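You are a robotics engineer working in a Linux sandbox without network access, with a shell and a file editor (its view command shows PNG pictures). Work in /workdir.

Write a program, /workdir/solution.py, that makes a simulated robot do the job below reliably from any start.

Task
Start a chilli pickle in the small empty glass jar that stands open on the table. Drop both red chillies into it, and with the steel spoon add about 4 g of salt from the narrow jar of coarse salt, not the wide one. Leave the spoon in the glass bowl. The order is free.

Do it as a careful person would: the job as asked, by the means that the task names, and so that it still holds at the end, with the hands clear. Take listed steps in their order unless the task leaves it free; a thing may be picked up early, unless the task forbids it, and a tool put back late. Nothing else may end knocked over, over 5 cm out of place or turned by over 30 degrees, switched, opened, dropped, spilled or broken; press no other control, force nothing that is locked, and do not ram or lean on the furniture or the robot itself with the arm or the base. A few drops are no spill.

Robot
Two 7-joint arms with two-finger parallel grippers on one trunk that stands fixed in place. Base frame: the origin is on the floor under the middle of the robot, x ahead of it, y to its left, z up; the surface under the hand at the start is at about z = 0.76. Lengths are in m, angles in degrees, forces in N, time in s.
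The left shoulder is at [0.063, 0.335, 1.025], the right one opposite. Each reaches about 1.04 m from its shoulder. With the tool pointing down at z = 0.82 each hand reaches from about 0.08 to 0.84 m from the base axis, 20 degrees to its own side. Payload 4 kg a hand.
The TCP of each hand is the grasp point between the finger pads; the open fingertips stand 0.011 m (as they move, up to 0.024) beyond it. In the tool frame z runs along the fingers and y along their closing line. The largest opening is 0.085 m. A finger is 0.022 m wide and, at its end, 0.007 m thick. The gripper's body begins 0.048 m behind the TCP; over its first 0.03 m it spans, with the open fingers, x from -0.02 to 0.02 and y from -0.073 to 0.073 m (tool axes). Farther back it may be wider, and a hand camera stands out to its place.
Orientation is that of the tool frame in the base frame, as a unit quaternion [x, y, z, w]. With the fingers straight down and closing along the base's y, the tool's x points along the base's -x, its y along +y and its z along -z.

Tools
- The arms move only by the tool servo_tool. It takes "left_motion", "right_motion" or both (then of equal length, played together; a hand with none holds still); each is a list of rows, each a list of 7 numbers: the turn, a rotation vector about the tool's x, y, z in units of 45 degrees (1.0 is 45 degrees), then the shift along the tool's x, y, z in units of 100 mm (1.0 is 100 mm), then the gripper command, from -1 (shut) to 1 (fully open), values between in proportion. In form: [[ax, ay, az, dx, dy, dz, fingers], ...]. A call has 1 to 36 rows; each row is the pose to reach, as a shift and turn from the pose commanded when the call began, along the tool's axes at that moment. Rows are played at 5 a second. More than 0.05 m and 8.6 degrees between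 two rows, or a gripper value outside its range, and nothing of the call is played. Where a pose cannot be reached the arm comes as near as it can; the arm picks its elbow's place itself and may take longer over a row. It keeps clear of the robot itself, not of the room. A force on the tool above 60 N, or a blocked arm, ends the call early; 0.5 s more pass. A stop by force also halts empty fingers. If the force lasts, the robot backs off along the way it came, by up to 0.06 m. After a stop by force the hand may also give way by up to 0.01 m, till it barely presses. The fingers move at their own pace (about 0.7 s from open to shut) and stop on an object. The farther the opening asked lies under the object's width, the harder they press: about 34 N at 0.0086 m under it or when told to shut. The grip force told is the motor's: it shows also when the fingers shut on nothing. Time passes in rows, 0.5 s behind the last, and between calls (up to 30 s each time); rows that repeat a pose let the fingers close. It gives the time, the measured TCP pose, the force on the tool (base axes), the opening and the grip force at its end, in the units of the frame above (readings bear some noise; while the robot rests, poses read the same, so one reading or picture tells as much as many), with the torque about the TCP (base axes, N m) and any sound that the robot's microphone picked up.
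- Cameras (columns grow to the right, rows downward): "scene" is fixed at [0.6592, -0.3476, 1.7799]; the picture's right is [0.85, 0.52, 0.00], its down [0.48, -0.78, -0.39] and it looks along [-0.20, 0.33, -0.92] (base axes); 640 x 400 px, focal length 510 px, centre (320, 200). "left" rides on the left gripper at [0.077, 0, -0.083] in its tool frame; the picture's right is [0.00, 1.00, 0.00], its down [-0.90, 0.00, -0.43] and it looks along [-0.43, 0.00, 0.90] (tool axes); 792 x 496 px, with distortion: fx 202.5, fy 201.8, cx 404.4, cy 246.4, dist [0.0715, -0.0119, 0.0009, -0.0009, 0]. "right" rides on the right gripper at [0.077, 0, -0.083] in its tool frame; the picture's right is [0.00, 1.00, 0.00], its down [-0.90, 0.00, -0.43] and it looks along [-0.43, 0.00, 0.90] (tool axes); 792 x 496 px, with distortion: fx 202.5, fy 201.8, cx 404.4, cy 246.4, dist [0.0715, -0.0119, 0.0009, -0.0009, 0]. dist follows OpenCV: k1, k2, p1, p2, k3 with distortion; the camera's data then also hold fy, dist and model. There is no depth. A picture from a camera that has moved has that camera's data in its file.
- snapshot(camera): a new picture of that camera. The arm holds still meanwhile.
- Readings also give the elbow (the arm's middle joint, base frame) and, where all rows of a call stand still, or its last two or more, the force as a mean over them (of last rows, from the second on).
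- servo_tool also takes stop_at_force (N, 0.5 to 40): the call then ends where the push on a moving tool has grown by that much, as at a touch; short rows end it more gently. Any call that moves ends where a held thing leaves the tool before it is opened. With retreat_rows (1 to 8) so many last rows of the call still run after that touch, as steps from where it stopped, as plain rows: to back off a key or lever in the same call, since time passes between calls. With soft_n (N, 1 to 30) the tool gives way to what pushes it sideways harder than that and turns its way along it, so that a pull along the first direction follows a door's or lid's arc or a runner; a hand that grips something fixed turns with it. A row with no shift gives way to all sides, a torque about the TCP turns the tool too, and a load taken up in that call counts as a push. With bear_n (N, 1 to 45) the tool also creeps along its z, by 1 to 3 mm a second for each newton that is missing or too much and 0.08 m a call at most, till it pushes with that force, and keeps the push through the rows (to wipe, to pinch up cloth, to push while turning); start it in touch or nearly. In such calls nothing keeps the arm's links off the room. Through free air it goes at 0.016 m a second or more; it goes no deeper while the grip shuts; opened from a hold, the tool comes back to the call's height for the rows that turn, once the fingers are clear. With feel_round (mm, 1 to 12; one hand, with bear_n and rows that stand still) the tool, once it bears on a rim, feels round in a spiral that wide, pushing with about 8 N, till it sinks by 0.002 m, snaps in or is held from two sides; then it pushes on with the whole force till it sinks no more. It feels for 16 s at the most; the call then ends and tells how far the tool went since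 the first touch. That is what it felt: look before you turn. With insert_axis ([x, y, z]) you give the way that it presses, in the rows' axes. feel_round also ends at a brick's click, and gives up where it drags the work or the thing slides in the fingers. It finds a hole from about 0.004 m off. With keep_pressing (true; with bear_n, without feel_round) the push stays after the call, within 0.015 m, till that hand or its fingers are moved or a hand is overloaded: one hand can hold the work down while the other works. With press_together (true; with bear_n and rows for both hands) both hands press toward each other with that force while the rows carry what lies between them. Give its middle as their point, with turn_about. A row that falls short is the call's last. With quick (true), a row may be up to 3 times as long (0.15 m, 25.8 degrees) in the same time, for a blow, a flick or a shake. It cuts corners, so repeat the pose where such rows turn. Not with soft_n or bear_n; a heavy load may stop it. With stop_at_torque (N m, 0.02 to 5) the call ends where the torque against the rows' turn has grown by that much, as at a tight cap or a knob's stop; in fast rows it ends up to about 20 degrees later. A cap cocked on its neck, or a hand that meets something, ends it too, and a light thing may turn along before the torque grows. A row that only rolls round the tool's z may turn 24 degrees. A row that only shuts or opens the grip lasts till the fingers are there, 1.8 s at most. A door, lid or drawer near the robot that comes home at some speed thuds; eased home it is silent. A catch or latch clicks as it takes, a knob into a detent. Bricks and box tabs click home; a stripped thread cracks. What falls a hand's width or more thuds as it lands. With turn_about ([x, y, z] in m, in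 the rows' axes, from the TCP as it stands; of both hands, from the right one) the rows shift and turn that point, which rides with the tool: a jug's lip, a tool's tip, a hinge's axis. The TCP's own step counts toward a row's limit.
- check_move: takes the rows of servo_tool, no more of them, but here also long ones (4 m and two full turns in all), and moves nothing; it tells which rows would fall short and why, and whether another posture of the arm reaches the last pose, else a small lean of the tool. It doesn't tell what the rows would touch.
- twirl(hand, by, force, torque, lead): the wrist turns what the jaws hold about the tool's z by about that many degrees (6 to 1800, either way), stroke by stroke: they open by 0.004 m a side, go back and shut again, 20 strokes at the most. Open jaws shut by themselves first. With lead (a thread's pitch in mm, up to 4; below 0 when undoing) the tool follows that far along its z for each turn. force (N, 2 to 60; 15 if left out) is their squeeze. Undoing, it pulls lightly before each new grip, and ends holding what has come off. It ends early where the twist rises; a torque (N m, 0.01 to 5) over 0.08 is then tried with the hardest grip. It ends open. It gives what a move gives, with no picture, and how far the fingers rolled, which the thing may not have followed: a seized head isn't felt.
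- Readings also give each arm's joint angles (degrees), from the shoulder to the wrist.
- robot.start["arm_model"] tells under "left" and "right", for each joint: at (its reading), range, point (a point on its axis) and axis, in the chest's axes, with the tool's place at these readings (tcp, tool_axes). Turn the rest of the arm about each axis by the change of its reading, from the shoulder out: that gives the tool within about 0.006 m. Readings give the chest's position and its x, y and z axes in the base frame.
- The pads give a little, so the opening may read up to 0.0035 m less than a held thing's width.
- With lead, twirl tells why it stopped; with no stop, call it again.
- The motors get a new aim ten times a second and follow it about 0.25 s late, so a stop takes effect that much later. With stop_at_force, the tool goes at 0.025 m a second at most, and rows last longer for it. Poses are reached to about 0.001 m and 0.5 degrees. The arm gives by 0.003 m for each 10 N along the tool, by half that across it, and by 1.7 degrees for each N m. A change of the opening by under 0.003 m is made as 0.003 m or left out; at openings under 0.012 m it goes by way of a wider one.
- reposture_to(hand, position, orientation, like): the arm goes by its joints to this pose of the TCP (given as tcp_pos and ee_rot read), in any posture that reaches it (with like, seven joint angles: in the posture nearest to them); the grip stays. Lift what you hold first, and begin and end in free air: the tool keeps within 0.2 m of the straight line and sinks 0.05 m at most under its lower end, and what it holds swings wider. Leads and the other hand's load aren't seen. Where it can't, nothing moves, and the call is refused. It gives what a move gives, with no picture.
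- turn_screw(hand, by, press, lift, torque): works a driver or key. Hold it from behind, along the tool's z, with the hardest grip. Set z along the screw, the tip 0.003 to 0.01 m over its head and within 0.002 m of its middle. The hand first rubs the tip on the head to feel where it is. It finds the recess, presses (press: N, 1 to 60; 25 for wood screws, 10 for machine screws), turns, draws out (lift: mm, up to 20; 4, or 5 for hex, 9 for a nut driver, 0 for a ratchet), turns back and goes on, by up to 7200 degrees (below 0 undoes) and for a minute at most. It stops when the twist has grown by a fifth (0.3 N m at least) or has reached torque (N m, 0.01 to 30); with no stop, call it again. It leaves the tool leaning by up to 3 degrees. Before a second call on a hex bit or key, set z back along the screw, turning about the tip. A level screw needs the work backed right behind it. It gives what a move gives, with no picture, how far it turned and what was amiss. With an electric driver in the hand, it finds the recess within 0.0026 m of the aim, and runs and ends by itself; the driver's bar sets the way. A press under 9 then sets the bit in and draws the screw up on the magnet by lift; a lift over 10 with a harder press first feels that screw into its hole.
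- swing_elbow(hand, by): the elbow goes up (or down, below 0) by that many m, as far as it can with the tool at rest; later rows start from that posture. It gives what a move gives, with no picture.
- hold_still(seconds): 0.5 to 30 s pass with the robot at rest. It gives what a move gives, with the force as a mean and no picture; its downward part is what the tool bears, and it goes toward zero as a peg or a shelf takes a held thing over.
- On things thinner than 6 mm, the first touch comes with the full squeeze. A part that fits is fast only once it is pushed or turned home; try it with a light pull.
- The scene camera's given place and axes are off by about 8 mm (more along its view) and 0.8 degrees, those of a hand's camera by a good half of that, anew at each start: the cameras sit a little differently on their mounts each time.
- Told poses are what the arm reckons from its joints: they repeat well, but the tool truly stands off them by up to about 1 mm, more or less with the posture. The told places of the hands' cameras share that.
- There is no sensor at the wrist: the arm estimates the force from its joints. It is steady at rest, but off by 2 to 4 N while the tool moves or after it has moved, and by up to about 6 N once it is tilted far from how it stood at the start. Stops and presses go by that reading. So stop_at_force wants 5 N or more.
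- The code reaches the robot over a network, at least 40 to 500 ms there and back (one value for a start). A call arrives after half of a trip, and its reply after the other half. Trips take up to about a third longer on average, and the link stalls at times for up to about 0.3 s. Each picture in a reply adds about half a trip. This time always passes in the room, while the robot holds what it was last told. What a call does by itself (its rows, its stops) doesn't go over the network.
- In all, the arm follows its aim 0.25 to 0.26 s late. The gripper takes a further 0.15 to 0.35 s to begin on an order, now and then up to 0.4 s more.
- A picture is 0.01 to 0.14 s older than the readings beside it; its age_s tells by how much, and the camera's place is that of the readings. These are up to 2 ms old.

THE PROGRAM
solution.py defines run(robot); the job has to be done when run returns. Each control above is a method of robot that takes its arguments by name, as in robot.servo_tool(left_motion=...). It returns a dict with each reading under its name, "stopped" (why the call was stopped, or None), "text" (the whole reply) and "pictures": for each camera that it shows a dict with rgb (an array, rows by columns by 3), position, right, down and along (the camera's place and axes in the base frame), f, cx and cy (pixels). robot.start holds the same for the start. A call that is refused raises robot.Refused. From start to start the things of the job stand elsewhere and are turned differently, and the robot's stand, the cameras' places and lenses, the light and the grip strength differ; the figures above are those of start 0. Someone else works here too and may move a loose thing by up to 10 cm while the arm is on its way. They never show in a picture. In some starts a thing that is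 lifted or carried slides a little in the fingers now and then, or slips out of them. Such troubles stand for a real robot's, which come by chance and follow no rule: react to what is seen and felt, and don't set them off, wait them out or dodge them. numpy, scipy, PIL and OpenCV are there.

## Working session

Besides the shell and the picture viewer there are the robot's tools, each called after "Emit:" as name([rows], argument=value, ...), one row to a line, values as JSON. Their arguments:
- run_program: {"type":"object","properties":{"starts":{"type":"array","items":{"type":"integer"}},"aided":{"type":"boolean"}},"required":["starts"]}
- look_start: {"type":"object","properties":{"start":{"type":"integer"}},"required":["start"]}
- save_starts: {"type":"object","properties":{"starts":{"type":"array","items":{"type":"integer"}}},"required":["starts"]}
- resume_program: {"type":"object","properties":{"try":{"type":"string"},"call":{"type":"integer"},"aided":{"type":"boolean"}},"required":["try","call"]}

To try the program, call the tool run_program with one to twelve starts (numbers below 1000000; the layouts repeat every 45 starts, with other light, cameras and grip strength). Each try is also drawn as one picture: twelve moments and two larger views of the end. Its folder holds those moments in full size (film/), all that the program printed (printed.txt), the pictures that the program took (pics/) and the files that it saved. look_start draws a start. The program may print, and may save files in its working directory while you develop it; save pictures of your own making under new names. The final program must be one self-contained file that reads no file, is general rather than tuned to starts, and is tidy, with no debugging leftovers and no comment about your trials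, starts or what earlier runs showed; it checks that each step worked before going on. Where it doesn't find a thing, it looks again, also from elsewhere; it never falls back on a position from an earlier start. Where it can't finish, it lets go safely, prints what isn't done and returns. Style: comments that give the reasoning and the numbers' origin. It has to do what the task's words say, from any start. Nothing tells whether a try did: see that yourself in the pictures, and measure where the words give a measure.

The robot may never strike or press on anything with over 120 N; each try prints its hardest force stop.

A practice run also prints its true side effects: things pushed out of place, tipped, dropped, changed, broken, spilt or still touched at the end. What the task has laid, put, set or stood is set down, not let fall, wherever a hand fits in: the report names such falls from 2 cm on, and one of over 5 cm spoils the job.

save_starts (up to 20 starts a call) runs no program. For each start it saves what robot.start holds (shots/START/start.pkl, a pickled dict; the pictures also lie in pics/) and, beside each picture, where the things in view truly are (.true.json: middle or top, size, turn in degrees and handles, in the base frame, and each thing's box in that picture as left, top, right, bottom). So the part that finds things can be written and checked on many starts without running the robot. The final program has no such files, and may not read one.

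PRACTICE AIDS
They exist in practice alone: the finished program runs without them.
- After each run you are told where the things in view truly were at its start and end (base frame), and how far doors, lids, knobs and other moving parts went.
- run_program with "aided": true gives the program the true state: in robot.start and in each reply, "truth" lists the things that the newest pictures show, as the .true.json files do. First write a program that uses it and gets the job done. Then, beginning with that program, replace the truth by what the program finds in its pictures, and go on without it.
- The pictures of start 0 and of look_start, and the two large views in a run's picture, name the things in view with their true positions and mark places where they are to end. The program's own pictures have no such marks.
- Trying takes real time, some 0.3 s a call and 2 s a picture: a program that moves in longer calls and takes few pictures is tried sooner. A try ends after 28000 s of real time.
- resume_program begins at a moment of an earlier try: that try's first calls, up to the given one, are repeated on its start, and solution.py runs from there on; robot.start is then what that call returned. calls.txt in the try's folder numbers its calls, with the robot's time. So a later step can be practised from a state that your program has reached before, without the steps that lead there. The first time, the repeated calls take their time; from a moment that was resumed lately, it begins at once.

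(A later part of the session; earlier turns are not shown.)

```bash
cd /workdir && cat src/60_job.py
```

```text
# ---------------------------------------------------------------- handling and looking

# Where the hands look from: position, azimuth and dip of the tool. The camera looks 25 degrees lower.
VIEWS = (("left", (0.48, 0.27, 1.04), -8, 56), ("right", (0.46, -0.22, 1.04), 15, 56),
         ("right", (0.68, -0.17, 1.02), 20, 42), ("left", (0.78, 0.25, 1.02), -12, 42))
MORE_VIEWS = (("left", (0.72, 0.45, 1.04), 20, 42), ("right", (0.70, -0.45, 1.04), -15, 42),
              ("right", (0.55, -0.10, 1.06), 35, 65), ("left", (0.55, 0.10, 1.06), -35, 65))
NEAR_VIEWS = (("right", (0.42, -0.28, 1.05), 0, 70), ("left", (0.42, 0.08, 1.05), -20, 70))
REST = {"left": pose((0.52, 0.33, 1.05), axes(heading(0, 50), UP)),
        "right": pose((0.57, -0.28, 1.05), axes(heading(58, 15), UP))}


class Slipped(Exception):
    """A thing has left the fingers, or was never between them."""


def back(T, distance):
    return shifted(T, -distance * T[:3, 2])


class Worker(Hands):
    """Knows where the vessels stand and what the hands hold, and keeps checking both."""

    def __init__(self, robot):
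        super().__init__(robot)
        self.pictures = [self.picture(h, robot.start) for h in HANDS]
        self.places = {}                        # middle of each vessel's rim
        self.homes = {}                         # where that belongs
        self.trails = {}                        # times and places of its sightings since it was last set down
        self.held = {h: None for h in HANDS}
        self.in_hand = {}                       # pose of the held thing in the tool frame
        self.bulk = {}                          # balls round it, in its own frame
        self.width = {}                         # opening that the fingers read on it
        self.on_spoon = 0.0                     # grams of salt

    def go(self, hand, *poses, **options):
        arrived = self.move(hand, *poses, **options)
        self.feel(hand, arrived)
        if not arrived:
            raise GiveUp("the %s hand was stopped (%s)" % (hand, self.stop))

    def go_best(self, hand, options, opening=None, make_room=True, **more):
        """Where there is no way, the other hand may be what bars it."""
        try:
            index = self.reach(hand, options, None if self.held[hand] else opening, **more)
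        except GiveUp as reason:
            DEBUG('   BARRED', hand, reason, self.stop)
            self.feel(hand, False)
            if not make_room or gap(self.aim[OTHER[hand]], REST[OTHER[hand]])[0] < 0.01:
                raise
            self.rest(OTHER[hand], make_room=False)
            return self.go_best(hand, options, opening, False, **more)
        self.feel(hand, True)
        return index

    def feel(self, hand, arrived):
        """Fingers that have lost their thing shut further."""
        if self.held[hand] and not arrived:
            self.now = self.robot.hold_still(seconds=1.0)
        for h in HANDS:
            if self.held[h] and (self.opening(h) < 0.35 * self.width[h] or h == hand and "left the tool" in (self.stop or "")):
                name = self.held[h]
                self.release(h, self.width[h] + 0.02)
                raise Slipped("the %s slipped out of the %s hand" % (name, h))

    def grasp(self, hand, name, widths, in_hand, balls):
        """Shuts the fingers; balls (x, y, z, radius) give the thing's bulk in its own frame."""
        before, width = self.opening(hand), self.fingers(hand, 0.0)
        DEBUG('   grasp', hand, name, width, self.now[hand + '_finger_force'], self.now[hand + '_contact_force'], self.now['time_s'])
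        if not widths[0] <= width <= widths[1]:
            self.fingers(hand, before)
            self.go(hand, back(self.aim[hand], 0.06), step=0.02)
            raise Slipped("the %s hand did not get hold of the %s" % (hand, name))
        self.held[hand], self.width[hand], self.bulk[hand] = name, width, balls
        self.trails.pop(name, None)
        self.hold(hand, in_hand)

    def hold(self, hand, in_hand):
        self.in_hand[hand] = in_hand
        self.load[hand] = [(*carry(in_hand, ball[:3]), ball[3]) for ball in self.bulk[hand]]

    def release(self, hand, opening):
        self.held[hand], self.load[hand] = None, []
        self.fingers(hand, opening)

    def holding(self, hand, thing):
        """The tool pose that has the held thing at this pose."""
        return thing @ inverse(self.in_hand[hand])

    def rise(self, hand):
        """Straight up, till the hand is over the jars; at full stretch it has to draw in, too."""
        here = self.aim[hand]
        if here[2, 3] < 0.95:
            inward = unit((self.arms[hand].shoulder - here[:3, 3]) * [1, 1, 0])
            ends = [shifted(here, (0.96 - here[2, 3]) * UP + more * inward) for more in (0, 0.03, 0.08)]
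            short = self.arms[hand].follow(np.tile(self.joints(hand), (3, 1)), [line(here, end) for end in ends])[1].max(1)
            self.go(hand, ends[int(np.argmin(np.maximum(short, 0.002)))], step=0.025)

    def rest(self, hand, make_room=True):
        """Aside and high up. A hand that would spill salt on the way stays where it is."""
        if self.held[hand] != "salt jar" and not (self.held[hand] == "spoon" and self.on_spoon):
            self.rise(hand)
            self.go_best(hand, [(0, [REST[hand] @ BY_THE_FACES if self.held[hand] == "spoon" else REST[hand]])], 0.085, make_room)

    def make_way(self, hand, place):
        if np.linalg.norm(self.aim[hand][:3, 3] - place) < 0.27 and gap(self.aim[hand], REST[hand])[0] > 0.01:
            self.rest(hand)

    def insist(self, step):
        """A step starts from what it sees and holds, so after a mishap it is simply begun again:
        up to eight times after a slip, twice after anything else."""
        patience = 8
        while True:
            try:
                return step()
            except (Slipped, GiveUp, self.robot.Refused) as mishap:
                DEBUG('MISHAP', mishap, self.now['time_s'], self.stop, [self.tool(h)[:3, 3].round(3) for h in HANDS])
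                patience -= 1 if isinstance(mishap, Slipped) else 3
                if patience < 0:
                    raise GiveUp(mishap)
                print("Trying again: %s." % mishap)

    def look_from(self, views):
        """Pictures from those of the views that a free hand can get to."""
        pictures = []
        for hand, position, azimuth, dip in views:
            options = [(100 * more, [pose(position + more * UP, axes(heading(azimuth, dip), UP))]) for more in (0, 0.05)]
            if not self.held[hand] and self.rank(hand, options, 0.085, HANDS):
                self.go_best(hand, options, opening=0.085)
                pictures.append(self.picture(hand))
        return pictures

    def creeps(self, name):
        places = np.reshape([place for _, place in self.trails.get(name, [])], (-1, 3))
        return np.sum(np.linalg.norm(np.diff(places, axis=0), axis=1) > 0.004) > 1

    def note(self, name, place):
        """A vessel belongs where it first stood, or where someone has set it since. That shows as one long
        step, whereas a jar that creeps makes many short ones, of 12 mm a second at the most."""
        self.homes.setdefault(name, place)
        if name in self.trails:
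            time, last = self.trails[name][-1]
            if np.linalg.norm(place - last) > max(0.045, 0.012 * (self.now["time_s"] - time) * self.creeps(name)):
                self.homes[name] = self.homes[name] + place - last
                DEBUG('   SOMEONE moved', name, (place - last).round(3))
                del self.trails[name]
        self.trails.setdefault(name, []).append((self.now["time_s"], place))
        self.places[name] = place
        self.room.glass[name] = (place[0], place[1], RIMS[name][2], RIMS[name][1] + 0.001)
        self.room.clear(place, RIMS[name][2] + 0.03)

    def place(self, name):
        if name not in self.places:
            raise GiveUp("the %s was not found" % name)
        return self.places[name]

    def survey(self):
        """Looks over the table, sets the cameras right and finds the three vessels."""
        for views in (VIEWS, MORE_VIEWS):
            self.pictures += self.look_from(views)
            calibrate(self.pictures[-8:], self.mounts)
            self.room.survey(self.pictures)
            for name in ("salt jar", "glass bowl", "empty jar"):
                others = [place for other, place in self.places.items() if other != name]
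                place, score = find_vessel(self.pictures, name, *WORKTOP, others)
                DEBUG(name, place.round(4), round(score, 2))
                if score > 0.27:
                    self.note(name, place)
            if len(self.places) == 3:
                return
        for name in RIMS:
            self.search_closely(name)

    def search_closely(self, name):
        """A vessel that has not shown plainly is looked for from close by, at the likeliest places."""
        doubted = []
        while name not in self.places and len(doubted) < 4:
            doubted.append(guess := find_vessel(self.pictures, name, *WORKTOP, [*self.places.values(), *doubted])[0])
            hand = min(HANDS, key=lambda h: np.linalg.norm(self.arms[h].shoulder - guess))
            self.make_way(OTHER[hand], guess)
            toward = azimuth_of(guess - self.arms[hand].shoulder)
            pictures = self.look_from([(hand, guess - 0.22 * heading(toward + more, 40), toward + more, 40) for more in (-25, 25)])
            place, score = find_vessel(pictures or self.pictures, name, guess, 0.11, self.places.values())
            DEBUG('   closely', name, guess.round(3), place.round(3), round(score, 2))
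            if score > 0.3:
                self.note(name, place)

    def view(self, hand):
        """A picture in which what the hand holds is known to hide the room."""
        picture = self.picture(hand)
        picture.cover = [(*carry(picture.tool, ball[:3]), ball[3]) for ball in self.load[hand]]
        return picture

    def still_there(self, name, hand, blind=False):
        """Checks a vessel's place and makes it more exact. One that is off may be on the move, so two
        looks have to agree, less closely if it keeps moving. A faint rim only counts where it is
        expected, and the flatter the view, the fainter it may be; blind says that this view is known
        to show none. Returns the last picture, or None if the vessel is gone."""
        for tolerance in (0.004, 0.006, 0.01, 0.015):
            picture, last = self.view(hand), self.places[name]
            place, score = find_vessel([picture], name, last, 0.012)
            DEBUG('   check', name, place.round(4), (place - last).round(4), round(score, 2), 'dip', round(dip_of(last - picture.eye)), TRUTH(name))
            if score < 0.45:        # the foot of a jar's neck, 15 mm from its rim, scores up to that much
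                further, better = find_vessel([picture], name, last, 0.045)
                DEBUG('   wider', further.round(4), round(better, 2))
                if better > max(0.36, score + 0.1):
                    place, score = further, better
            if score < 0.3:
                needed = np.interp(dip_of(last - picture.eye), (25, 45), (0.16, 0.22))
                return picture if blind or find_vessel([picture], name, last, 0.003)[1] > needed else None
            self.note(name, place)
            if np.linalg.norm(place - last) < tolerance:
                return picture
        return None

    def find_again(self, name, hand):
        """A vessel is not where it was: it may have been moved by up to 0.1 m. The hand goes to the spots
        that show that patch best, and does not turn, so that it spills nothing. One picture can mistake
        a ring at another height for the rim; two from 9 cm apart cannot. They must agree to 4 mm, or to
        24 mm where both show the rim plainly, for a jar that is still moving."""
        self.rise(hand)
        last, picture = self.places[name], self.view(hand)
        others = [place for other, place in self.places.items() if other != name and other in self.room.glass]
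        offsets = np.arange(-0.36, 0.37, 0.04)
        spots = np.array([[last[0] + x, last[1] + y, z] for x in offsets for y in offsets for z in (0.98, 1.04, 1.10)])
        patch = np.vstack([circle(last, radius, n=12) for radius in (0.04, 0.09, 0.13)]) - (spots - picture.tool[:3, 3])[:, None]
        merit = np.mean(picture.shows(patch) * np.minimum(1, 0.0015 / picture.grain(patch)) ** 2, 1)
        merit -= 0.4 * np.linalg.norm(spots - picture.tool[:3, 3], axis=1)
        grid = Grid.around(last, 0.28, 0.002)
        before = np.zeros(grid.shape)
        away = np.linalg.norm(grid.points(last[2]) - last, axis=-1)
        for reach in (0, 0.13, 0.13, 0.21, 0.21):
            order = np.argsort(-merit)[:120]
            ways = [line(self.aim[hand], pose(spot, self.aim[hand][:3, :3]), 0.025) for spot in spots[order]]
            postures = self.arms[hand].follow(np.tile(self.joints(hand), (len(ways), 1)), ways)
            best = int(np.argmin(self.costs(hand, *postures, self.opening(hand), (name,)) / 100 - merit[order]))
            if self.can(hand, ways[best][-1:], (name,)):
                self.go(hand, ways[best][-1], step=0.025)
            merit[np.linalg.norm(spots - spots[order[best]], axis=1) < 0.09] = -1
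            picture = self.view(hand)
            scores = vessel_scores([picture], name, grid, others)
            close, loose = (np.minimum(scores, ndimage.maximum_filter(before, cells)) for cells in (5, 25))
            cell, score = peak(np.maximum(close, loose - 0.2) * (away < reach))
            DEBUG('   again', name, grid.at(cell, 0).round(4), round(score, 2), TRUTH(name))
            if score > 0.24:
                return self.note(name, find_vessel([picture], name, grid.at(cell, 0), 0.008)[0])
            before = np.maximum(before, scores)
        raise GiveUp("the %s is not to be seen" % name)

    def come_to(self, hand, name, options_for, closer=0, **more):
        """Goes to the first pose of the best option for that vessel, and on by so many more, and makes
        sure at both that the vessel has not been moved meanwhile. Returns the option's index and the
        last picture."""
        blind = False
        for _ in range(4):
            index = self.go_best(hand, options_for(self.place(name)), **more)
            picture = self.still_there(name, hand, blind)
            if picture and closer:
                self.go(hand, *options_for(self.places[name])[index][1][1:closer + 1], step=0.02, swing=5)
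                picture = self.still_there(name, hand, blind)
            if picture:
                return index, picture
            missed = self.places[name]
            self.find_again(name, hand)
            blind = np.linalg.norm(self.places[name] - missed) < 0.005
        raise GiveUp("the %s does not stay in its place" % name)

    def look_at(self, hand, name, aside=0, dip=50):
        """A picture of that vessel from about 0.2 m, seen so far aside of the way that the arm reaches."""
        def options(place):
            toward = azimuth_of(place - self.arms[hand].shoulder) + aside
            return [(abs(more) / 20 + far * 10 + steeper / 5, [pose(place - far * z, axes(z, UP))])
                    for more in (0, -20, 20) for steeper in (0, 20) for far in (0.2, 0.26)
                    for z in [heading(toward + more, dip + steeper)]]

        return self.come_to(hand, name, options, opening=0.085)[1]
```

```bash
cd /workdir && cat src/65_keeping.py src/80_chillies.py src/90_run.py
```

```text
# ---------------------------------------------------------------- keeping the jars in their places

HOVER = 0.017               # a jar that is only shifted is lifted no higher than it could safely fall
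FOOT = 0.043                # a grain this far from a jar's axis is clear of its foot


class Keeper(Worker):
    """There are stray grains on the cloth. A jar that stands on one rides on it from the first jolt on,
    and creeps away by several mm a second. So such a jar is stood on clean cloth, close to its place."""

    def nearest_hand(self, name):
        free = [hand for hand in HANDS if not self.held[hand]]
        if not free:
            raise GiveUp("no hand is free")
        hand = min(free, key=lambda h: np.linalg.norm(self.arms[h].shoulder - self.place(name)))
        self.make_way(OTHER[hand], self.places[name])
        self.rise(hand)
        return hand

    def look_down_on(self, hand, name):
        """Four pictures from 0.26 m over the cloth, so that each spot is clear of the rim in some. The open
        fingers pass 20 mm over the glass; the flatter the hand has to lie, the further back it stays."""
        camera = (inverse(self.pictures[0].tool) @ self.pictures[0].place())[:3, 3]

        def options(rim):
            toward, found = azimuth_of(rim - self.arms[hand].shoulder), []
            for more, (dip, short) in itertools.product(range(-45, 46, 15), ((55, 0), (45, 0.01), (35, 0.04), (25, 0.08))):
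                R = axes(heading(toward + more, dip), UP)
                eyes = [rim + 0.145 * UP + axes(UP, heading(toward + more)) @ [ahead - short, aside, 0]
                        for ahead, aside in ((-0.06, 0), (-0.01, 0.05), (-0.01, -0.05), (0, 0))]
                found.append((abs(more) / 30 + 100 * short, [pose(eye - R @ camera, R) for eye in eyes]))
            return found

        index, picture = self.come_to(hand, name, options, opening=0.085)
        pictures = [picture]
        for view in options(self.places[name])[index][1][1:]:
            self.go(hand, view)
            TAG('down')
            pictures.append(self.picture(hand))
        return litter_round_jar(pictures, self.places[name])

    def take_by_neck(self, hand, name):
        """The fingertips go either side of the neck, their lowest corner 12 mm under the rim and as much
        of them before its widest point as behind it. The camera then looks down through the mouth."""
        def options(rim):
            toward, found = azimuth_of(rim - self.arms[hand].shoulder), []
            for more, dip in itertools.product(range(-60, 61, 15), (50, 43, 35)):
                R = axes(heading(toward + more, dip), UP)
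                corner = rim - 0.012 * UP + 0.012 / np.tan(np.radians(2 * dip)) * heading(toward + more)
                grip = pose(corner - R @ [-0.011, 0, 0.017], R)
                found.append((abs(more) / 30 + (50 - dip) / 5, [shifted(back(grip, 0.03), 0.07 * UP), shifted(grip, 0.02 * UP), grip,
                                                                shifted(grip, self.homes[name] - rim + HOVER * UP)]))
            return found

        index, _ = self.come_to(hand, name, options, closer=1, opening=0.085, skip=(name,))
        _, over, grip, _ = options(self.places[name])[index][1]
        if not self.move(hand, over, grip, step=0.005, stop_at_force=8):
            self.go(hand, shifted(over, 0.02 * UP))
            raise Slipped("the %s moved from under the fingers" % name)
        if self.creeps(name):       # it has moved on, and will by half as much again till the fingers are shut
            grip = shifted(grip, 1.5 * (self.rim_close_by(hand, name) - self.places[name]))
            self.move(hand, grip)
        self.grasp(hand, name, 2 * RIMS[name][0] + np.array([-0.007, 0.008]), inverse(grip) @ pose(self.places[name]), [])
        self.places[name] = self.rim_close_by(hand, name)
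        self.hold(hand, inverse(grip) @ pose(self.places[name]))

    def rim_close_by(self, hand, name):
        place, score = find_vessel([self.picture(hand)], name, self.places[name], 0.025)
        DEBUG('   close by', place.round(4), (place - self.places[name]).round(4), round(score, 2), TRUTH(name))
        return place if score > 0.45 else self.places[name]

    def free_spots(self, hand, name, things):
        """Places within 42 mm of the jar's own that the hand can bring it to, and the cost of each. Beyond
        0.93 m the shoulder lifts it only slowly."""
        home, rim, grip = self.homes[name][:2], self.places[name][:2], self.aim[hand]
        spots = Grid.around(home, 0.042, 0.003).points(0).reshape(-1, 3)[:, :2]
        spots = spots[np.linalg.norm(spots - home, axis=1) < 0.042]
        ways = [[shifted(grip, [*(spot - rim), HOVER])] for spot in spots]
        effort = self.costs(hand, *self.arms[hand].follow(np.tile(self.joints(hand), (len(ways), 1)), ways), self.opening(hand), (name,))
        walls = [circle((x, y, 0), radius + 0.015)[:, :2] for other, (x, y, radius, _) in self.room.glass.items() if other != name]
        room, shift = cKDTree(np.vstack([things, *walls, home + 1])).query(spots)[0], np.linalg.norm(spots - home, axis=1)
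        stretch = np.linalg.norm(spots - self.arms[hand].shoulder[:2], axis=1)
        free = (effort < 100) & (room > FOOT) & (stretch < max(0.93, stretch[np.argmin(shift)] + 0.003)) | (shift < 0.001)
        return spots[free], (shift + 3 * np.maximum(0, 0.052 - room) + 0.5 * np.maximum(0, stretch - 0.93))[free]

    def stand_on_clean_cloth(self, hand, name, grains, things):
        """Grains that a jar is lifted off skip away by up to 40 mm, and on the cloth's pale threads they hardly
        show. So the jar is dabbed on the best spot between two pictures, till nothing skips any more. The longer
        that takes, the further it may go to avoid a grain."""
        def over(spot, height):
            return shifted(grip, [*(spot - self.places[name][:2]), height])

        self.take_by_neck(hand, name)
        spots, costs = self.free_spots(hand, name, things)
        grip, spot, left, come = self.aim[hand], self.places[name][:2], *np.zeros((2, 0, 2))
        try:
            self.go(hand, over(spot, HOVER), step=0.015)
            for dabs in range(14):
                stayed = cKDTree(np.vstack([left, spot + 1])).query(grains)[0] > 0.004
                grains = np.vstack([grains[stayed & (np.linalg.norm(grains - spot, axis=1) > 0.037)], come])
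                dirt = np.clip((FOOT + 0.004 - np.linalg.norm(spots[:, None] - grains, axis=-1)) / 0.004, 0, 1).sum(1)
                spot = spots[np.argmin(costs + (0.024 + 0.002 * dabs) * dirt)]
                self.go(hand, over(spot, HOVER), step=0.015)
                TAG('before')
                before = self.picture(hand)
                self.feel(hand, self.move(hand, over(spot, -0.001), step=0.004, stop_at_force=8))
                self.go(hand, over(spot, HOVER), step=0.015)
                TAG('after')
                left, come = skipped_grains(before, self.picture(hand), np.array([*spot, RIMS[name][1] + HOVER]))
                DEBUG('   dab', dabs, ((spot - self.homes[name][:2]) * 1000).round(), 'left', ((left - spot) * 1000).round().tolist(), 'come', ((come - spot) * 1000).round().tolist(), TRUTH(name))
                if not len(left) and not len(come):
                    break
        finally:
            if self.held[hand]:
                self.move(hand, shifted(self.aim[hand], (grip[2, 3] - 0.001 - self.aim[hand][2, 3]) * UP), step=0.004, stop_at_force=8)
                self.release(hand, 0.085)
            self.note(name, np.array([*carry(self.tool(hand), self.in_hand[hand][:3, 3])[:2], RIMS[name][1]]))
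            self.go(hand, shifted(self.aim[hand], 0.025 * UP), shifted(back(self.aim[hand], 0.03), 0.09 * UP), step=0.025)

    def stays(self, hand, name):
        """Whether the jar is within 46 mm of its place and at rest: two looks then agree to 0.3 mm."""
        if not self.still_there(name, hand):
            self.look_at(hand, name)
        before = self.places[name]
        self.now = self.robot.hold_still(seconds=4.0)
        return (bool(self.still_there(name, hand)) and np.linalg.norm(self.places[name] - before) < 0.001
                and np.linalg.norm(self.places[name] - self.homes[name]) < 0.046)

    def settle(self, hand, name):
        for _ in range(3):
            if self.stays(hand, name):
                return
            self.stand_on_clean_cloth(hand, name, *self.look_down_on(hand, name))
        if not self.stays(hand, name):
            raise GiveUp("the %s does not stay where it is set" % name)

    def clear_footing(self):
        """Before anything is dropped into the pickle jar. Through its foot a grain can be too faint to
        see, so those close by are taken as a sign, too."""
        hand = self.nearest_hand("empty jar")
        grains, things = self.look_down_on(hand, "empty jar")
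        DEBUG('   grains', [g for g in ((grains - self.places['empty jar'][:2]) * 1000).round().tolist() if np.hypot(*g) < 90], TRUTH('empty jar'))
        if np.any(np.linalg.norm(grains - self.places["empty jar"][:2], axis=1) < 0.075):
            self.stand_on_clean_cloth(hand, "empty jar", grains, things)
        self.settle(hand, "empty jar")

    def stop_creeping(self):
        if self.creeps("empty jar"):
            self.mind("empty jar")

    def mind(self, name):
        hand = self.nearest_hand(name)
        self.look_at(hand, name)
        self.settle(hand, name)


# ---------------------------------------------------------------- the chillies

POD_BALLS = [(x, 0, 0, 0.008) for x in (-0.05, -0.035, -0.02, 0.02, 0.035, 0.05)]     # the stalk may be at either end
FINGERTIP = 0.024           # beyond the TCP, with the fingers nearly shut


def pinch(pod, side, pitch, lean):
    """The fingertips either side of a lying pod, their lowest corner 0.5 mm over the table. The tool
    stands upright with its x along the pod, or is pitched along it and leant across it to reach further."""
    R = axes(-UP, side * pod[:3, 0]) @ turn([0, 1, 0], pitch) @ turn([1, 0, 0], lean)
    height = TABLE + 0.0005 - FINGERTIP * R[2, 2] + 0.011 * abs(R[2, 0]) + 0.012 * abs(R[2, 1])
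    across = -0.008 * min(1, pitch / 20)
    along = (pod[2, 3] - height - across * R[2, 0]) / R[2, 2]
    return pose(pod[:3, 3] - R @ [across, 0, along], R)


def pinch_keys(grip):
    """From 0.11 m back the whole pod shows beyond the fingers."""
    return [back(grip, 0.11), back(grip, 0.022), grip, shifted(back(grip, 0.06), 0.07 * UP)]


class Job(Salter):
    def __init__(self, robot):
        super().__init__(robot)
        self.pods = []              # last known poses of the red chillies on the table
        self.pods_in = 0
        self.red = 0.0              # area of red that has shown in the jar

    def look_around(self):
        self.survey()
        self.pods = find_chillies(self.pictures, Grid.around(*WORKTOP, 0.002))[:2]
        if "glass bowl" in self.places:
            self.see_spoon(self.pictures)

    def chillies_outside(self, pictures, grid):
        """A pod that is in the jar shows through the glass, so the jar is blanked out."""
        x, y, _ = self.place("empty jar")
        for picture in pictures:
            picture.cover = picture.cover + [(x, y, z, 0.046) for z in (0.78, 0.81, 0.84)]
        return find_chillies(pictures, grid)

    def search_chillies(self):
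        for hand in HANDS:
            self.rise(hand)
        pictures = []
        for views in (NEAR_VIEWS, VIEWS, MORE_VIEWS):
            pictures += self.look_from(views)
            self.pods = self.chillies_outside(pictures, Grid.around(*WORKTOP, 0.002))[:2 - self.pods_in]
            if self.pods:
                return
        raise GiveUp("no further red chilli is to be seen")

    def drop_options(self, hand, rim, in_hand):
        """The hand lies nearly level, so that the pod hangs into the mouth. Its lower end, up to 58 mm from
        the fingers, leans back toward the hand and stays 9 mm inside the glass; the fingers keep 7 mm over it.
        Right over the jar the hand hides it, so it comes by a place beside it."""
        pitch = abs(dip_of(UP * in_hand[2, 0] + heading(0) * abs(in_hand[0, 0])))
        toward, side = azimuth_of(rim - self.arms[hand].shoulder), 1 if hand == "left" else -1
        found = []
        for more, dip in itertools.product(range(-75, 76, 15), (-5, 5, 15, 25, 33)):
            if 5 <= dip + pitch <= 46:
                ahead = max(0, 0.058 * np.sin(np.radians(dip + pitch)) - 0.022)
                height = max(0.006, 0.019 + in_hand[0, 3] - (0.0315 + ahead) * np.tan(np.radians(dip)))
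                R = axes(heading(toward + more, dip), UP)
                drop = pose(rim + ahead * heading(toward + more) + height * UP - R @ in_hand[:3, 3], R)
                over = shifted(drop, 0.062 * UP)
                beside = shifted(over, 0.012 * UP - 0.05 * heading(toward + more) + side * 0.065 * heading(toward + more + 90))
                found.append((abs(more) / 30 + abs(dip + pitch - 25) / 5, [beside, over, drop, shifted(back(drop, 0.04), 0.08 * UP)]))
        return found

    def drop_cost(self, hand, in_hand):
        drops = self.rank(hand, self.drop_options(hand, self.place("empty jar"), in_hand), 0.01, HANDS + ("empty jar",))
        return drops[0][0] if drops else 1000

    def plan_pinch(self, pod):
        """The best hand for that pod and its ways of pinching it as (penalty, way), or None."""
        self.room.open_up(pod[:3, 3], 0.14)
        plans = []
        for hand in (h for h in HANDS if not self.held[h]):
            ways = list(itertools.product((1, -1), (0, 15, 28, 40), (0, -15, 15)))
            options = [(way[1] / 2 + abs(way[2]), pinch_keys(pinch(pod, *way))) for way in ways]
            ranked = self.rank(hand, options, 0.036, HANDS)
            if ranked:
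                best, far = ways[ranked[0][1]], np.linalg.norm(pod[:3, 3] - self.arms[hand].shoulder)
                plans.append((ranked[0][0] + 20 * far + self.drop_cost(hand, inverse(pinch(pod, *best)) @ pod), hand,
                              [(penalty, way) for (penalty, _), way in zip(options, ways) if way[1] <= best[1]]))
        DEBUG('   pinch plans', [(round(p[0], 1), p[1]) for p in plans])
        return min(plans, key=lambda plan: plan[0])[1:] if plans else None

    def pick_chilli(self, hand, ways):
        """Takes the first of the known pods. Where that turns out to lie elsewhere, it only notes where."""
        pod = self.pods.pop(0)
        self.rise(hand)
        self.rest(OTHER[hand])
        index = self.go_best(hand, [(penalty, pinch_keys(pinch(pod, *way))) for penalty, way in ways], opening=0.036)
        TAG('pod')
        seen = self.chillies_outside([self.view(hand)], Grid.around(pod[:3, 3], 0.17, 0.001))
        seen = [p for p in seen if all(gap(p, known)[0] > 0.025 for known in self.pods)]
        DEBUG('   pod', pod[:3, 3].round(4), [p[:3, 3].round(4) for p in seen], ways[index], TRUTH('chilli'))
        if not seen:
            return
        seen = min(seen, key=lambda p: gap(p, pod)[0])
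        if seen[:3, 0] @ pod[:3, 0] < 0:
            seen = seen @ pose(rotation=turn(UP, 180))
        if gap(seen, pod)[0] > 0.02 or gap(seen, pod)[1] > 20:
            return self.pods.insert(0, seen)
        _, near, grip, up = pinch_keys(pinch(seen, *ways[index][1]))
        self.go(hand, near, step=0.025)
        self.move(hand, grip, step=0.005, stop_at_force=12)
        try:
            self.grasp(hand, "chilli", (0.003, 0.015), inverse(grip) @ seen, POD_BALLS)
            self.go(hand, up, step=0.02)
        except Slipped:
            self.pods.insert(0, seen)       # it lies about where it was; the next look tells where
            raise

    def drop_chilli(self, hand):
        def options(rim):
            return self.drop_options(hand, rim, self.in_hand[hand])

        self.rise(hand)
        index, _ = self.come_to(hand, "empty jar", options, closer=2, skip=("empty jar",))
        *_, drop, away = options(self.places["empty jar"])[index][1]
        self.go(hand, drop)
        self.release(hand, 0.028)
        self.bare = ()              # under a pod no salt can be counted
        self.go(hand, away, step=0.02)
        self.fingers(hand, 0.085)
        self.pods_in += self.chilli_went_in(hand)

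    def chilli_went_in(self, hand):
        """More red shows in the jar (a pod adds 200 square mm or more), and no pod lies beside it.
        One pod can hide the other, so the hand looks from up to three places."""
        start = self.aim[hand]
        for aside in (0, 0.05, -0.05):
            spot = start @ pose((0, aside, 0))
            if aside and self.can(hand, [spot]):
                self.go(hand, spot)
            TAG('dropped')
            picture = self.still_there("empty jar", hand)
            if not picture:
                self.find_again("empty jar", hand)
                picture = self.view(hand)
            red = red_in_jar(picture, self.places["empty jar"])
            beside = [pod for pod in self.chillies_outside([picture], Grid.around(self.places["empty jar"], 0.17, 0.001))
                      if all(gap(pod, known)[0] > 0.025 for known in self.pods)]
            DEBUG('   dropped', len(beside), round(red * 1e6), TRUTH('chilli'))
            self.pods += beside[:1]
            if beside or red > self.red + 0.00012:
                break
        self.red = max(self.red, red)
        return not beside and self.red > 0.00012

    def lay_down(self, hand):
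        """On free cloth in the middle: a pod, so that the other hand can take it, and anything else
        that could not be put where it belongs."""
        name = self.held[hand]
        self.rise(hand)
        points = self.room.grid.points(TABLE)
        free = self.room.cloth.copy()
        for x, y, radius, _ in [*self.room.glass.values(), *[(*pod[:2, 3], 0.05, 0) for pod in self.pods]]:
            free &= np.hypot(points[..., 0] - x, points[..., 1] - y) > radius
        room = np.minimum(ndimage.distance_transform_edt(free) * self.room.grid.step, 0.1)
        spot = self.room.grid.at(peak(room - 0.1 * np.hypot(points[..., 0] - 0.5, points[..., 1]))[0], TABLE)
        rests = [spoon_at(spot + 0.08 * heading(azimuth) + 0.006 * UP, azimuth, 17) if name == "spoon" else
                 pose(spot + (POD_RADIUS + 0.001 if name == "chilli" else JAR_HEIGHT) * UP, axes(UP, heading(azimuth)))
                 for azimuth in range(0, 360, 20)]
        options = [(0, [shifted(grip, 0.13 * UP), shifted(grip, 0.02 * UP), grip, shifted(back(grip, 0.07), 0.05 * UP)])
                   for rest in rests for grip in [self.holding(hand, rest)]]
        index = self.go_best(hand, options, steady=name == "salt jar")
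        _, near, down, away = options[index][1]
        self.go(hand, near, step=0.025)
        self.move(hand, down, step=0.005, stop_at_force=10)
        self.release(hand, min(self.width[hand] + 0.022, 0.085))
        if name == "chilli":
            self.pods.insert(0, rests[index])
        self.go(hand, away, step=0.025)

    def add_chillies(self):
        out_of_reach = 0
        for _ in range(20):
            hand = next((h for h in HANDS if self.held[h] == "chilli"), None)
            if self.pods_in == 2:
                return
            if hand and self.drop_cost(hand, self.in_hand[hand]) < 1000:
                self.drop_chilli(hand)
            elif hand:
                self.lay_down(hand)
            elif not self.pods:
                self.search_chillies()
            elif plan := self.plan_pinch(self.pods[0]):
                self.pick_chilli(*plan)
            elif (out_of_reach := out_of_reach + 1) < len(self.pods) + 1:
                self.pods.append(self.pods.pop(0))
            else:
                raise GiveUp("%d out of reach" % len(self.pods))
        raise GiveUp("only %d got into the jar" % self.pods_in)

    def let_go(self):
        """Whatever has gone wrong, nothing stays in the hands and they end clear of the things."""
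        self.part_hands()
        if self.held["left"] and self.station:
            self.move_jar(UPRIGHT)
            self.station = None
        for hand in HANDS:
            if self.held[hand]:
                self.lay_down(hand)
            self.rise(hand)


def run(robot):
    """The salt goes in first, while the jar's floor is bare and the grains on it can be counted. Where
    a step fails, the others are still done, and then it and those after it get a second turn."""
    job = Job(robot)
    preparation = [("look over the table", job.look_around), ("stand the pickle jar on clean cloth", job.clear_footing)]
    steps = [("add the salt", job.add_salt),
             ("put the salt jar back", job.return_salt_jar),
             ("leave the spoon in the glass bowl", job.return_spoon),
             ("keep the pickle jar still", job.stop_creeping),
             ("drop both red chillies in", job.add_chillies),
             ("leave the salt jar in its place", lambda: job.mind("salt jar")),
             ("leave the pickle jar in its place", lambda: job.mind("empty jar"))]

    def attempt(steps):
        failed = {}
        for text, step in steps:
            try:
                job.insist(step)
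            except GiveUp as reason:
                failed[text] = reason
            DEBUG('STEP', text, job.now['time_s'], failed.get(text))
        return failed

    attempt(preparation)
    failed = attempt(steps)
    failed = attempt(itertools.dropwhile(lambda step: step[0] not in failed, steps))
    for text, reason in {**failed, **attempt([("clear the hands", job.let_go)])}.items():
        print("Not done: %s (%s)." % (text, reason))
    print("In the jar: about %.1f g of salt and %d red chillies." % (job.salt, job.pods_in))
```

```bash
cd /workdir && sed -n 1,260p src/70_salt.py
```

```text
# ---------------------------------------------------------------- the salt

SALT_WANTED = 4.0
SPOON_BALLS = [(0, 0, z, 0.008) for z in (0.06, 0.08, 0.1)] + [(-0.004, 0, z, 0.017) for z in (0.128, 0.153)]
JAR_TILT = 75               # the salt heaps at about 45 degrees, so it gathers at the low wall and stays in
JAR_ROLL = 50               # about the jar's axis, which brings the left camera over its mouth
UPRIGHT, DRAWN_BACK, JUST_SHORT, OVER_SPOON = range(4)      # the jar's poses at the place of scooping
SHOW = (0.018, 0.006, -10)  # where in the salt jar's mouth the spoon is shown to the left camera
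GRAMS_PER_DEPTH = 500       # each mm that the spoon goes further into the heap loads half a gram


def spoon_at(place, azimuth, dip, roll=0.0):
    """Pose of the spoon with its tip at that place."""
    R = axes(heading(azimuth, dip), UP) @ turn([0, 0, 1], roll)
    return pose(place - R @ SPOON_TIP, R)


def spoon_in_jar(jar, depth, low, slant, roll=0.0):
    """Pose of the spoon in the tilted jar: its tip so deep under the rim and so far from the axis
    toward the low wall, its handle steeper than the axis by slant."""
    axis = jar[:3, 2]
    down = -unit(UP - axis * axis[2])
    return spoon_at(jar[:3, 3] - depth * axis + low * down, azimuth_of(-axis), dip_of(-axis) + slant, roll)


def from_behind(spoon):
    """The right hand looks with its camera on top, rolls, and takes the handle's last 40 mm by its flat
    faces. It closes 2 mm high and 1.5 degrees flatter, so it lifts the spoon and doesn't lever it on the rim."""
    in_line = spoon @ pose((0.002, 0, 0.017), turn([0, 1, 0], 1.5))
    grip = in_line @ BY_THE_FACES
    return [shifted(back(in_line, 0.075), 0.02 * UP), back(grip, 0.05), grip, shifted(back(grip, 0.01), 0.09 * UP)]


class Salter(Keeper):
    """The salt lies 90 mm down in a jar with a mouth of 56 mm, where a spoon can't be levelled. So the
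    left hand tilts that jar toward the spoon in the right hand."""

    def __init__(self, robot):
        super().__init__(robot)
        self.salt = 0.0             # grams in the pickle jar
        self.spooned = 0.0          # grams that were seen on the spoon on their way there
        self.bare = None            # picture of its floor without salt and its place then; () if none was to be had
        self.heap = 0.0655          # depth under the tilted jar's rim at which the spoon meets salt
        self.home = None            # pose in which the salt jar stood
        self.slide = np.zeros(3)    # from there to where it left the table
        self.station = None         # its poses for scooping
        self.jar_fit = 0.34         # least score at which the jar is taken as seen in the hand
        self.spoon = None           # pose of the spoon in the glass bowl, as long as that is known

    # -- the spoon

    def see_spoon(self, pictures):
        spoon, fit = find_leaning_spoon(pictures, self.place("glass bowl"))
        self.spoon = spoon if fit > 0.22 else None
        for along in (0, 0.03) * (fit > 0.22):
            self.room.clear(carry(spoon, (0, 0, along)), 0.035)
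        return self.spoon is not None

    def look_for_spoon(self):
        """The free hands look into the glass bowl, then again from elsewhere."""
        for hand in HANDS:
            self.rise(hand)
        for more, dip in ((0, 50), (35, 35)):
            pictures = []
            for hand in (h for h in HANDS if not self.held[h]):
                pictures.append(self.look_at(hand, "glass bowl", more * (1 if hand == "right" else -1), dip))
                if self.see_spoon(pictures):
                    return
                self.rest(hand)
        raise GiveUp("the spoon is not to be seen in the glass bowl")

    def spoon_still_there(self, hand):
        """A last look before the fingers go to the handle."""
        picture = self.still_there("glass bowl", hand)
        if not picture:
            self.spoon = None
            self.find_again("glass bowl", hand)
        return bool(picture) and self.see_spoon([picture])

    def turn_spoon(self, turns):
        """The left hand pinches the handle from above and turns the spoon round in its bowl by one
        of these (penalty, degrees)."""
        def keys(by, dip, side, swing):
            outward = azimuth_of(-self.spoon[:3, 2])
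            z = heading(outward, dip)
            grip = pose(carry(self.spoon, (0, 0, 0.029)) - 0.014 * z, axes(z, side * heading(outward, dip - 90)))
            steps = np.linspace(0, by, 1 + int(np.ceil(abs(by) / swing)))
            arc = [swung(shifted(grip, 0.012 * UP), self.places["glass bowl"], UP, step) for step in steps]
            view = shifted(back(grip, 0.08), 0.02 * UP - 0.07 * heading(outward) * (side > 0))     # the bowl clear of the fingers
            return [view, back(grip, 0.06), grip, *arc, shifted(arc[-1], -0.0115 * UP), shifted(back(arc[-1], 0.05), 0.04 * UP)]

        ways = [(penalty + abs(dip - 70) / 10 + (side < 0), (by, dip, side))
                for penalty, by in turns for dip in (50, 60, 70, 85, 105) for side in (1, -1)]
        index = self.go_best("left", [(p, keys(*way, 30)) for p, way in ways], opening=0.085, skip=("glass bowl",))
        planned = self.spoon
        if not self.spoon_still_there("left") or gap(planned, self.spoon)[0] > 0.025:
            return
        _, over, grip, *arc, down, away = keys(*ways[index][1], 7.5)
        spoon, self.spoon = self.spoon, None
        self.go("left", over, opening=0.036, step=0.015)
        self.go("left", grip, step=0.015)
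        self.grasp("left", "spoon", (0.009, 0.016), inverse(grip) @ spoon, [])
        self.go("left", arc[0], step=0.006)
        self.go("left", *arc[1:], swing=8)
        self.go("left", down, step=0.004)
        self.release("left", 0.036)
        self.go("left", away)
        self.spoon = swung(spoon, self.places["glass bowl"], UP, ways[index][1][0])

    def take_spoon(self):
        """The scoop needs the spoon in line with the right hand. Where its handle points away from
        that hand, the left one turns it first."""
        for _ in range(7):
            if self.spoon is None:
                self.look_for_spoon()
            bowl = self.places["glass bowl"]
            off = wrap(azimuth_of(self.arms["right"].shoulder - bowl) - azimuth_of(-self.spoon[:3, 2]))
            turns = [0] + [wrap(off + more) for more in range(-45, 46, 15)]
            options = [(abs(wrap(by - off)) / 15, from_behind(swung(self.spoon, bowl, UP, by))) for by in turns]
            ranked = self.rank("right", options, 0.036, ("glass bowl", "left"))
            if not ranked:
                raise GiveUp("the right hand cannot get at the spoon")
            costs = {turns[index]: cost for cost, index, _ in ranked[::-1]}
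            if costs.get(0, np.inf) > ranked[0][0] + 8:
                good = sorted(costs, key=costs.get)[:3]
                whole = [(costs[by] + abs(by + more) / 90, by + more) for by in good for more in (0, -360 * np.sign(by))]
                partly = [(30 + abs(by) * (1 - part) / 4, part * by) for _, by in whole[:2] for part in (0.35, 0.6)]
                self.make_way("right", bowl)
                self.turn_spoon(whole + partly)
                continue
            self.make_way("left", bowl)
            planned = self.spoon
            self.go_best("right", [(0, from_behind(planned))], opening=0.036, skip=("glass bowl",))
            if self.spoon_still_there("right") and gap(planned, self.spoon)[0] < 0.025:
                spoon, self.spoon = self.spoon, None
                _, near, grip, up = from_behind(spoon)
                self.go("right", near, grip, step=0.015, swing=8.2)
                self.grasp("right", "spoon", (0.0008, 0.004), pose((0, 0, -0.017)) @ inverse(BY_THE_FACES), SPOON_BALLS)
                self.on_spoon = 0.0
                return self.go("right", up, step=0.02)
        raise GiveUp("the spoon could not be taken")

    def see_held_spoon(self, picture):
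        """The handle slides and turns between the pads now and then. Returns whether they still have
        25 mm of it, and it still lies along them."""
        for more in (0, 12, -12, 24, -24):
            guess = swung(self.in_hand["right"], np.array([0, 0, 0.01]), [0, 1, 0], more)
            seen, fit = fit_held_spoon(picture, self.tool("right"), guess)
            if fit > (0.3 if more else 0.22):
                self.hold("right", seen)
                break
        held = self.in_hand["right"]
        return held[2, 3] < 0 and abs(carry(held, (0, 0, 0.025))[0]) < 0.009 and held[2, 2] > np.cos(np.radians(13))

    def show_spoon(self):
        """The right camera cannot see the spoon past its own finger, so the free left hand looks at it."""
        self.rise("right")
        self.go_best("right", [(0, [self.holding("right", spoon_at(np.array([0.64, 0.03, 1.0]), 75, 5))])])
        self.rise("left")
        return all([self.see_held_spoon(picture) for picture in self.look_from([("left", (0.60, 0.04, 1.07), -10, 45)])])

    def lay_spoon_down(self):
        """Leans the spoon in the glass bowl, 1 mm over where it will rest and with its tip 4 mm short of
        the far wall, so that it doesn't push the bowl."""
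        def options(bowl):
            toward = azimuth_of(self.arms["right"].shoulder - bowl)
            rests = leaning(bowl, np.array([[toward + more, 0, SPOON_OVERHANG + 0.004, 0.001] for more in range(-45, 46, 15)]))
            grips = [self.holding("right", rest) for rest in rests]
            return [(abs(k - 3), [shifted(back(grip, 0.01), 0.09 * UP), shifted(grip, 0.015 * UP), grip, back(grip, 0.055),
                                  from_behind(rest)[0]]) for k, (grip, rest) in enumerate(zip(grips, rests))]

        self.show_spoon()
        self.rest("left")
        index, _ = self.come_to("right", "glass bowl", options, skip=("glass bowl",))
        _, near, grip, *away = options(self.places["glass bowl"])[index][1]
        self.go("right", near, step=0.02)
        self.go("right", grip, step=0.005)
        self.release("right", 0.036)
        self.go("right", *away, step=0.025, swing=8.2)
        self.spoon_still_there("right")

    # -- the salt jar

    def slide_for(self, rim, azimuth):
        """Beyond 0.9 m the shoulder can barely lift the full jar, so that is first drawn in along the
        table. None where something stands in the way."""
        ray = (rim - self.arms["left"].shoulder) * [1, 1, 0]
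        slide = -max(0, np.linalg.norm(ray) - 0.895) / (unit(ray) @ heading(azimuth)) * heading(azimuth)
        foot = np.array([[[*(rim + slide)[:2], TABLE + 0.04, 0.04]]])
        return None if slide.any() and self.room.crowding(foot, 0.005, ("salt jar",)).max() > 0 else slide

    def take_salt_jar(self):
        """From the side and low down, near its centre of mass, where the 3.5 N of its weight cannot
        turn it between the pads. The palm stays just clear of the glass. Where it can, the hand comes
        from a little higher, where its camera sees the rim against the salt."""
        def options(rim):
            toward = azimuth_of(rim - self.arms["left"].shoulder)
            found = []
            for more, dip, rise in itertools.product(range(-60, 61, 12), (20, 26), (0.0, 0.05)):
                short, slide = 0.002 if dip == 20 else 0.0055, self.slide_for(rim, toward + more)
                grip = pose([*rim[:2], TABLE + 0.052] - short * heading(toward + more), axes(heading(toward + more, dip), UP))
                drawn = shifted(grip, 0.002 * UP + (0 if slide is None else slide))
                held = inverse(pose([*rim[:2], TABLE + JAR_HEIGHT], axes(UP, grip[:3, 2]))) @ grip
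                found.append((abs(more) / 25 + (dip - 20) / 2 - rise * 40 + 20 * (slide is None),
                              [shifted(back(grip, 0.095), (0.015 + rise) * UP), shifted(back(grip, 0.055), rise / 2 * UP),
                               grip, drawn, shifted(drawn, 0.14 * UP), *[jar @ held for jar in self.station_at(0.62, 0.18, 0)]]))
            return found

        self.rise("left")
        index, _ = self.come_to("left", "salt jar", options, closer=1, opening=0.085, skip=("salt jar",))
        _, near, grip, drawn, up, *_ = options(self.places["salt jar"])[index][1]
        self.go("left", near, grip, step=0.015)
        jar, self.home = (pose([*where["salt jar"][:2], TABLE + JAR_HEIGHT], axes(UP, grip[:3, 2])) for where in (self.places, self.homes))
        self.slide = (drawn - grip + jar - self.home)[:3, 3] * [1, 1, 0]
        self.grasp("left", "salt jar", (0.069, 0.079), inverse(grip) @ jar, [(0, 0, -0.085, 0.04), (0, 0, -0.03, 0.04)])
        self.station = None
        self.room.glass.pop("salt jar", None)
        self.go("left", *line(grip, drawn, 0.012), up, step=0.02)

    def see_held_jar(self):
        """Whether the jar shows where it should be in the hand. In poor light the score is lower
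        throughout, so the same low score is not doubted twice."""
        seen, fit = fit_held_jar(self.picture("left"), self.in_hand["left"])
        if fit < self.jar_fit or abs(self.opening("left") - self.width["left"]) > 0.004:
            self.jar_fit = min(self.jar_fit, max(0.85 * fit, 0.24))
            return False
        self.hold("left", seen)
        return True

    def jar_sits_well(self):
        """A jar that has slid far would lead the spoon's handle against the left camera."""
        if not self.see_held_jar():
            return False
        camera = carry(inverse(self.in_hand["left"]), (0.077, 0, -0.083))
        DEBUG('   camera in jar frame', camera.round(4))
        return camera[0] < -0.035 and camera[2] < 0.05

    def jar_stage(self):
        return int(np.argmin([np.dot(gap(self.aim["left"], self.holding("left", jar)), (1, 0.003)) for jar in self.station]))

    def move_jar(self, stage):
        """Along the station's poses, from the one that the jar is nearest to."""
        keys, now = [self.holding("left", jar) for jar in self.station], self.jar_stage()
        way = keys[now + 1:stage + 1] if stage > now else keys[stage:now][::-1]
        self.go("left", *way or [keys[stage]], step=0.02, swing=6)

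    def part_hands(self):
        """The jar draws back from the spoon, which first comes to the middle of its mouth."""
        if self.held["left"] and self.station and self.jar_stage() > DRAWN_BACK:
            if self.held["right"] and gap(self.aim["right"], *self.in_jar(self.station[-1], SHOW))[0] > 0.005:
                self.go("right", *self.in_jar(self.station[-1], SHOW), step=0.01, swing=5)
            self.move_jar(DRAWN_BACK)

    def put_salt_jar_back(self):
        """To the place and the turn that it had. It is lowered till the table takes it: the last 8 mm
        by feel, or the last 90 where it may hang lower in the hand than it did."""
        def over(height):
            return self.holding("left", shifted(self.home, self.slide + height * UP))
```

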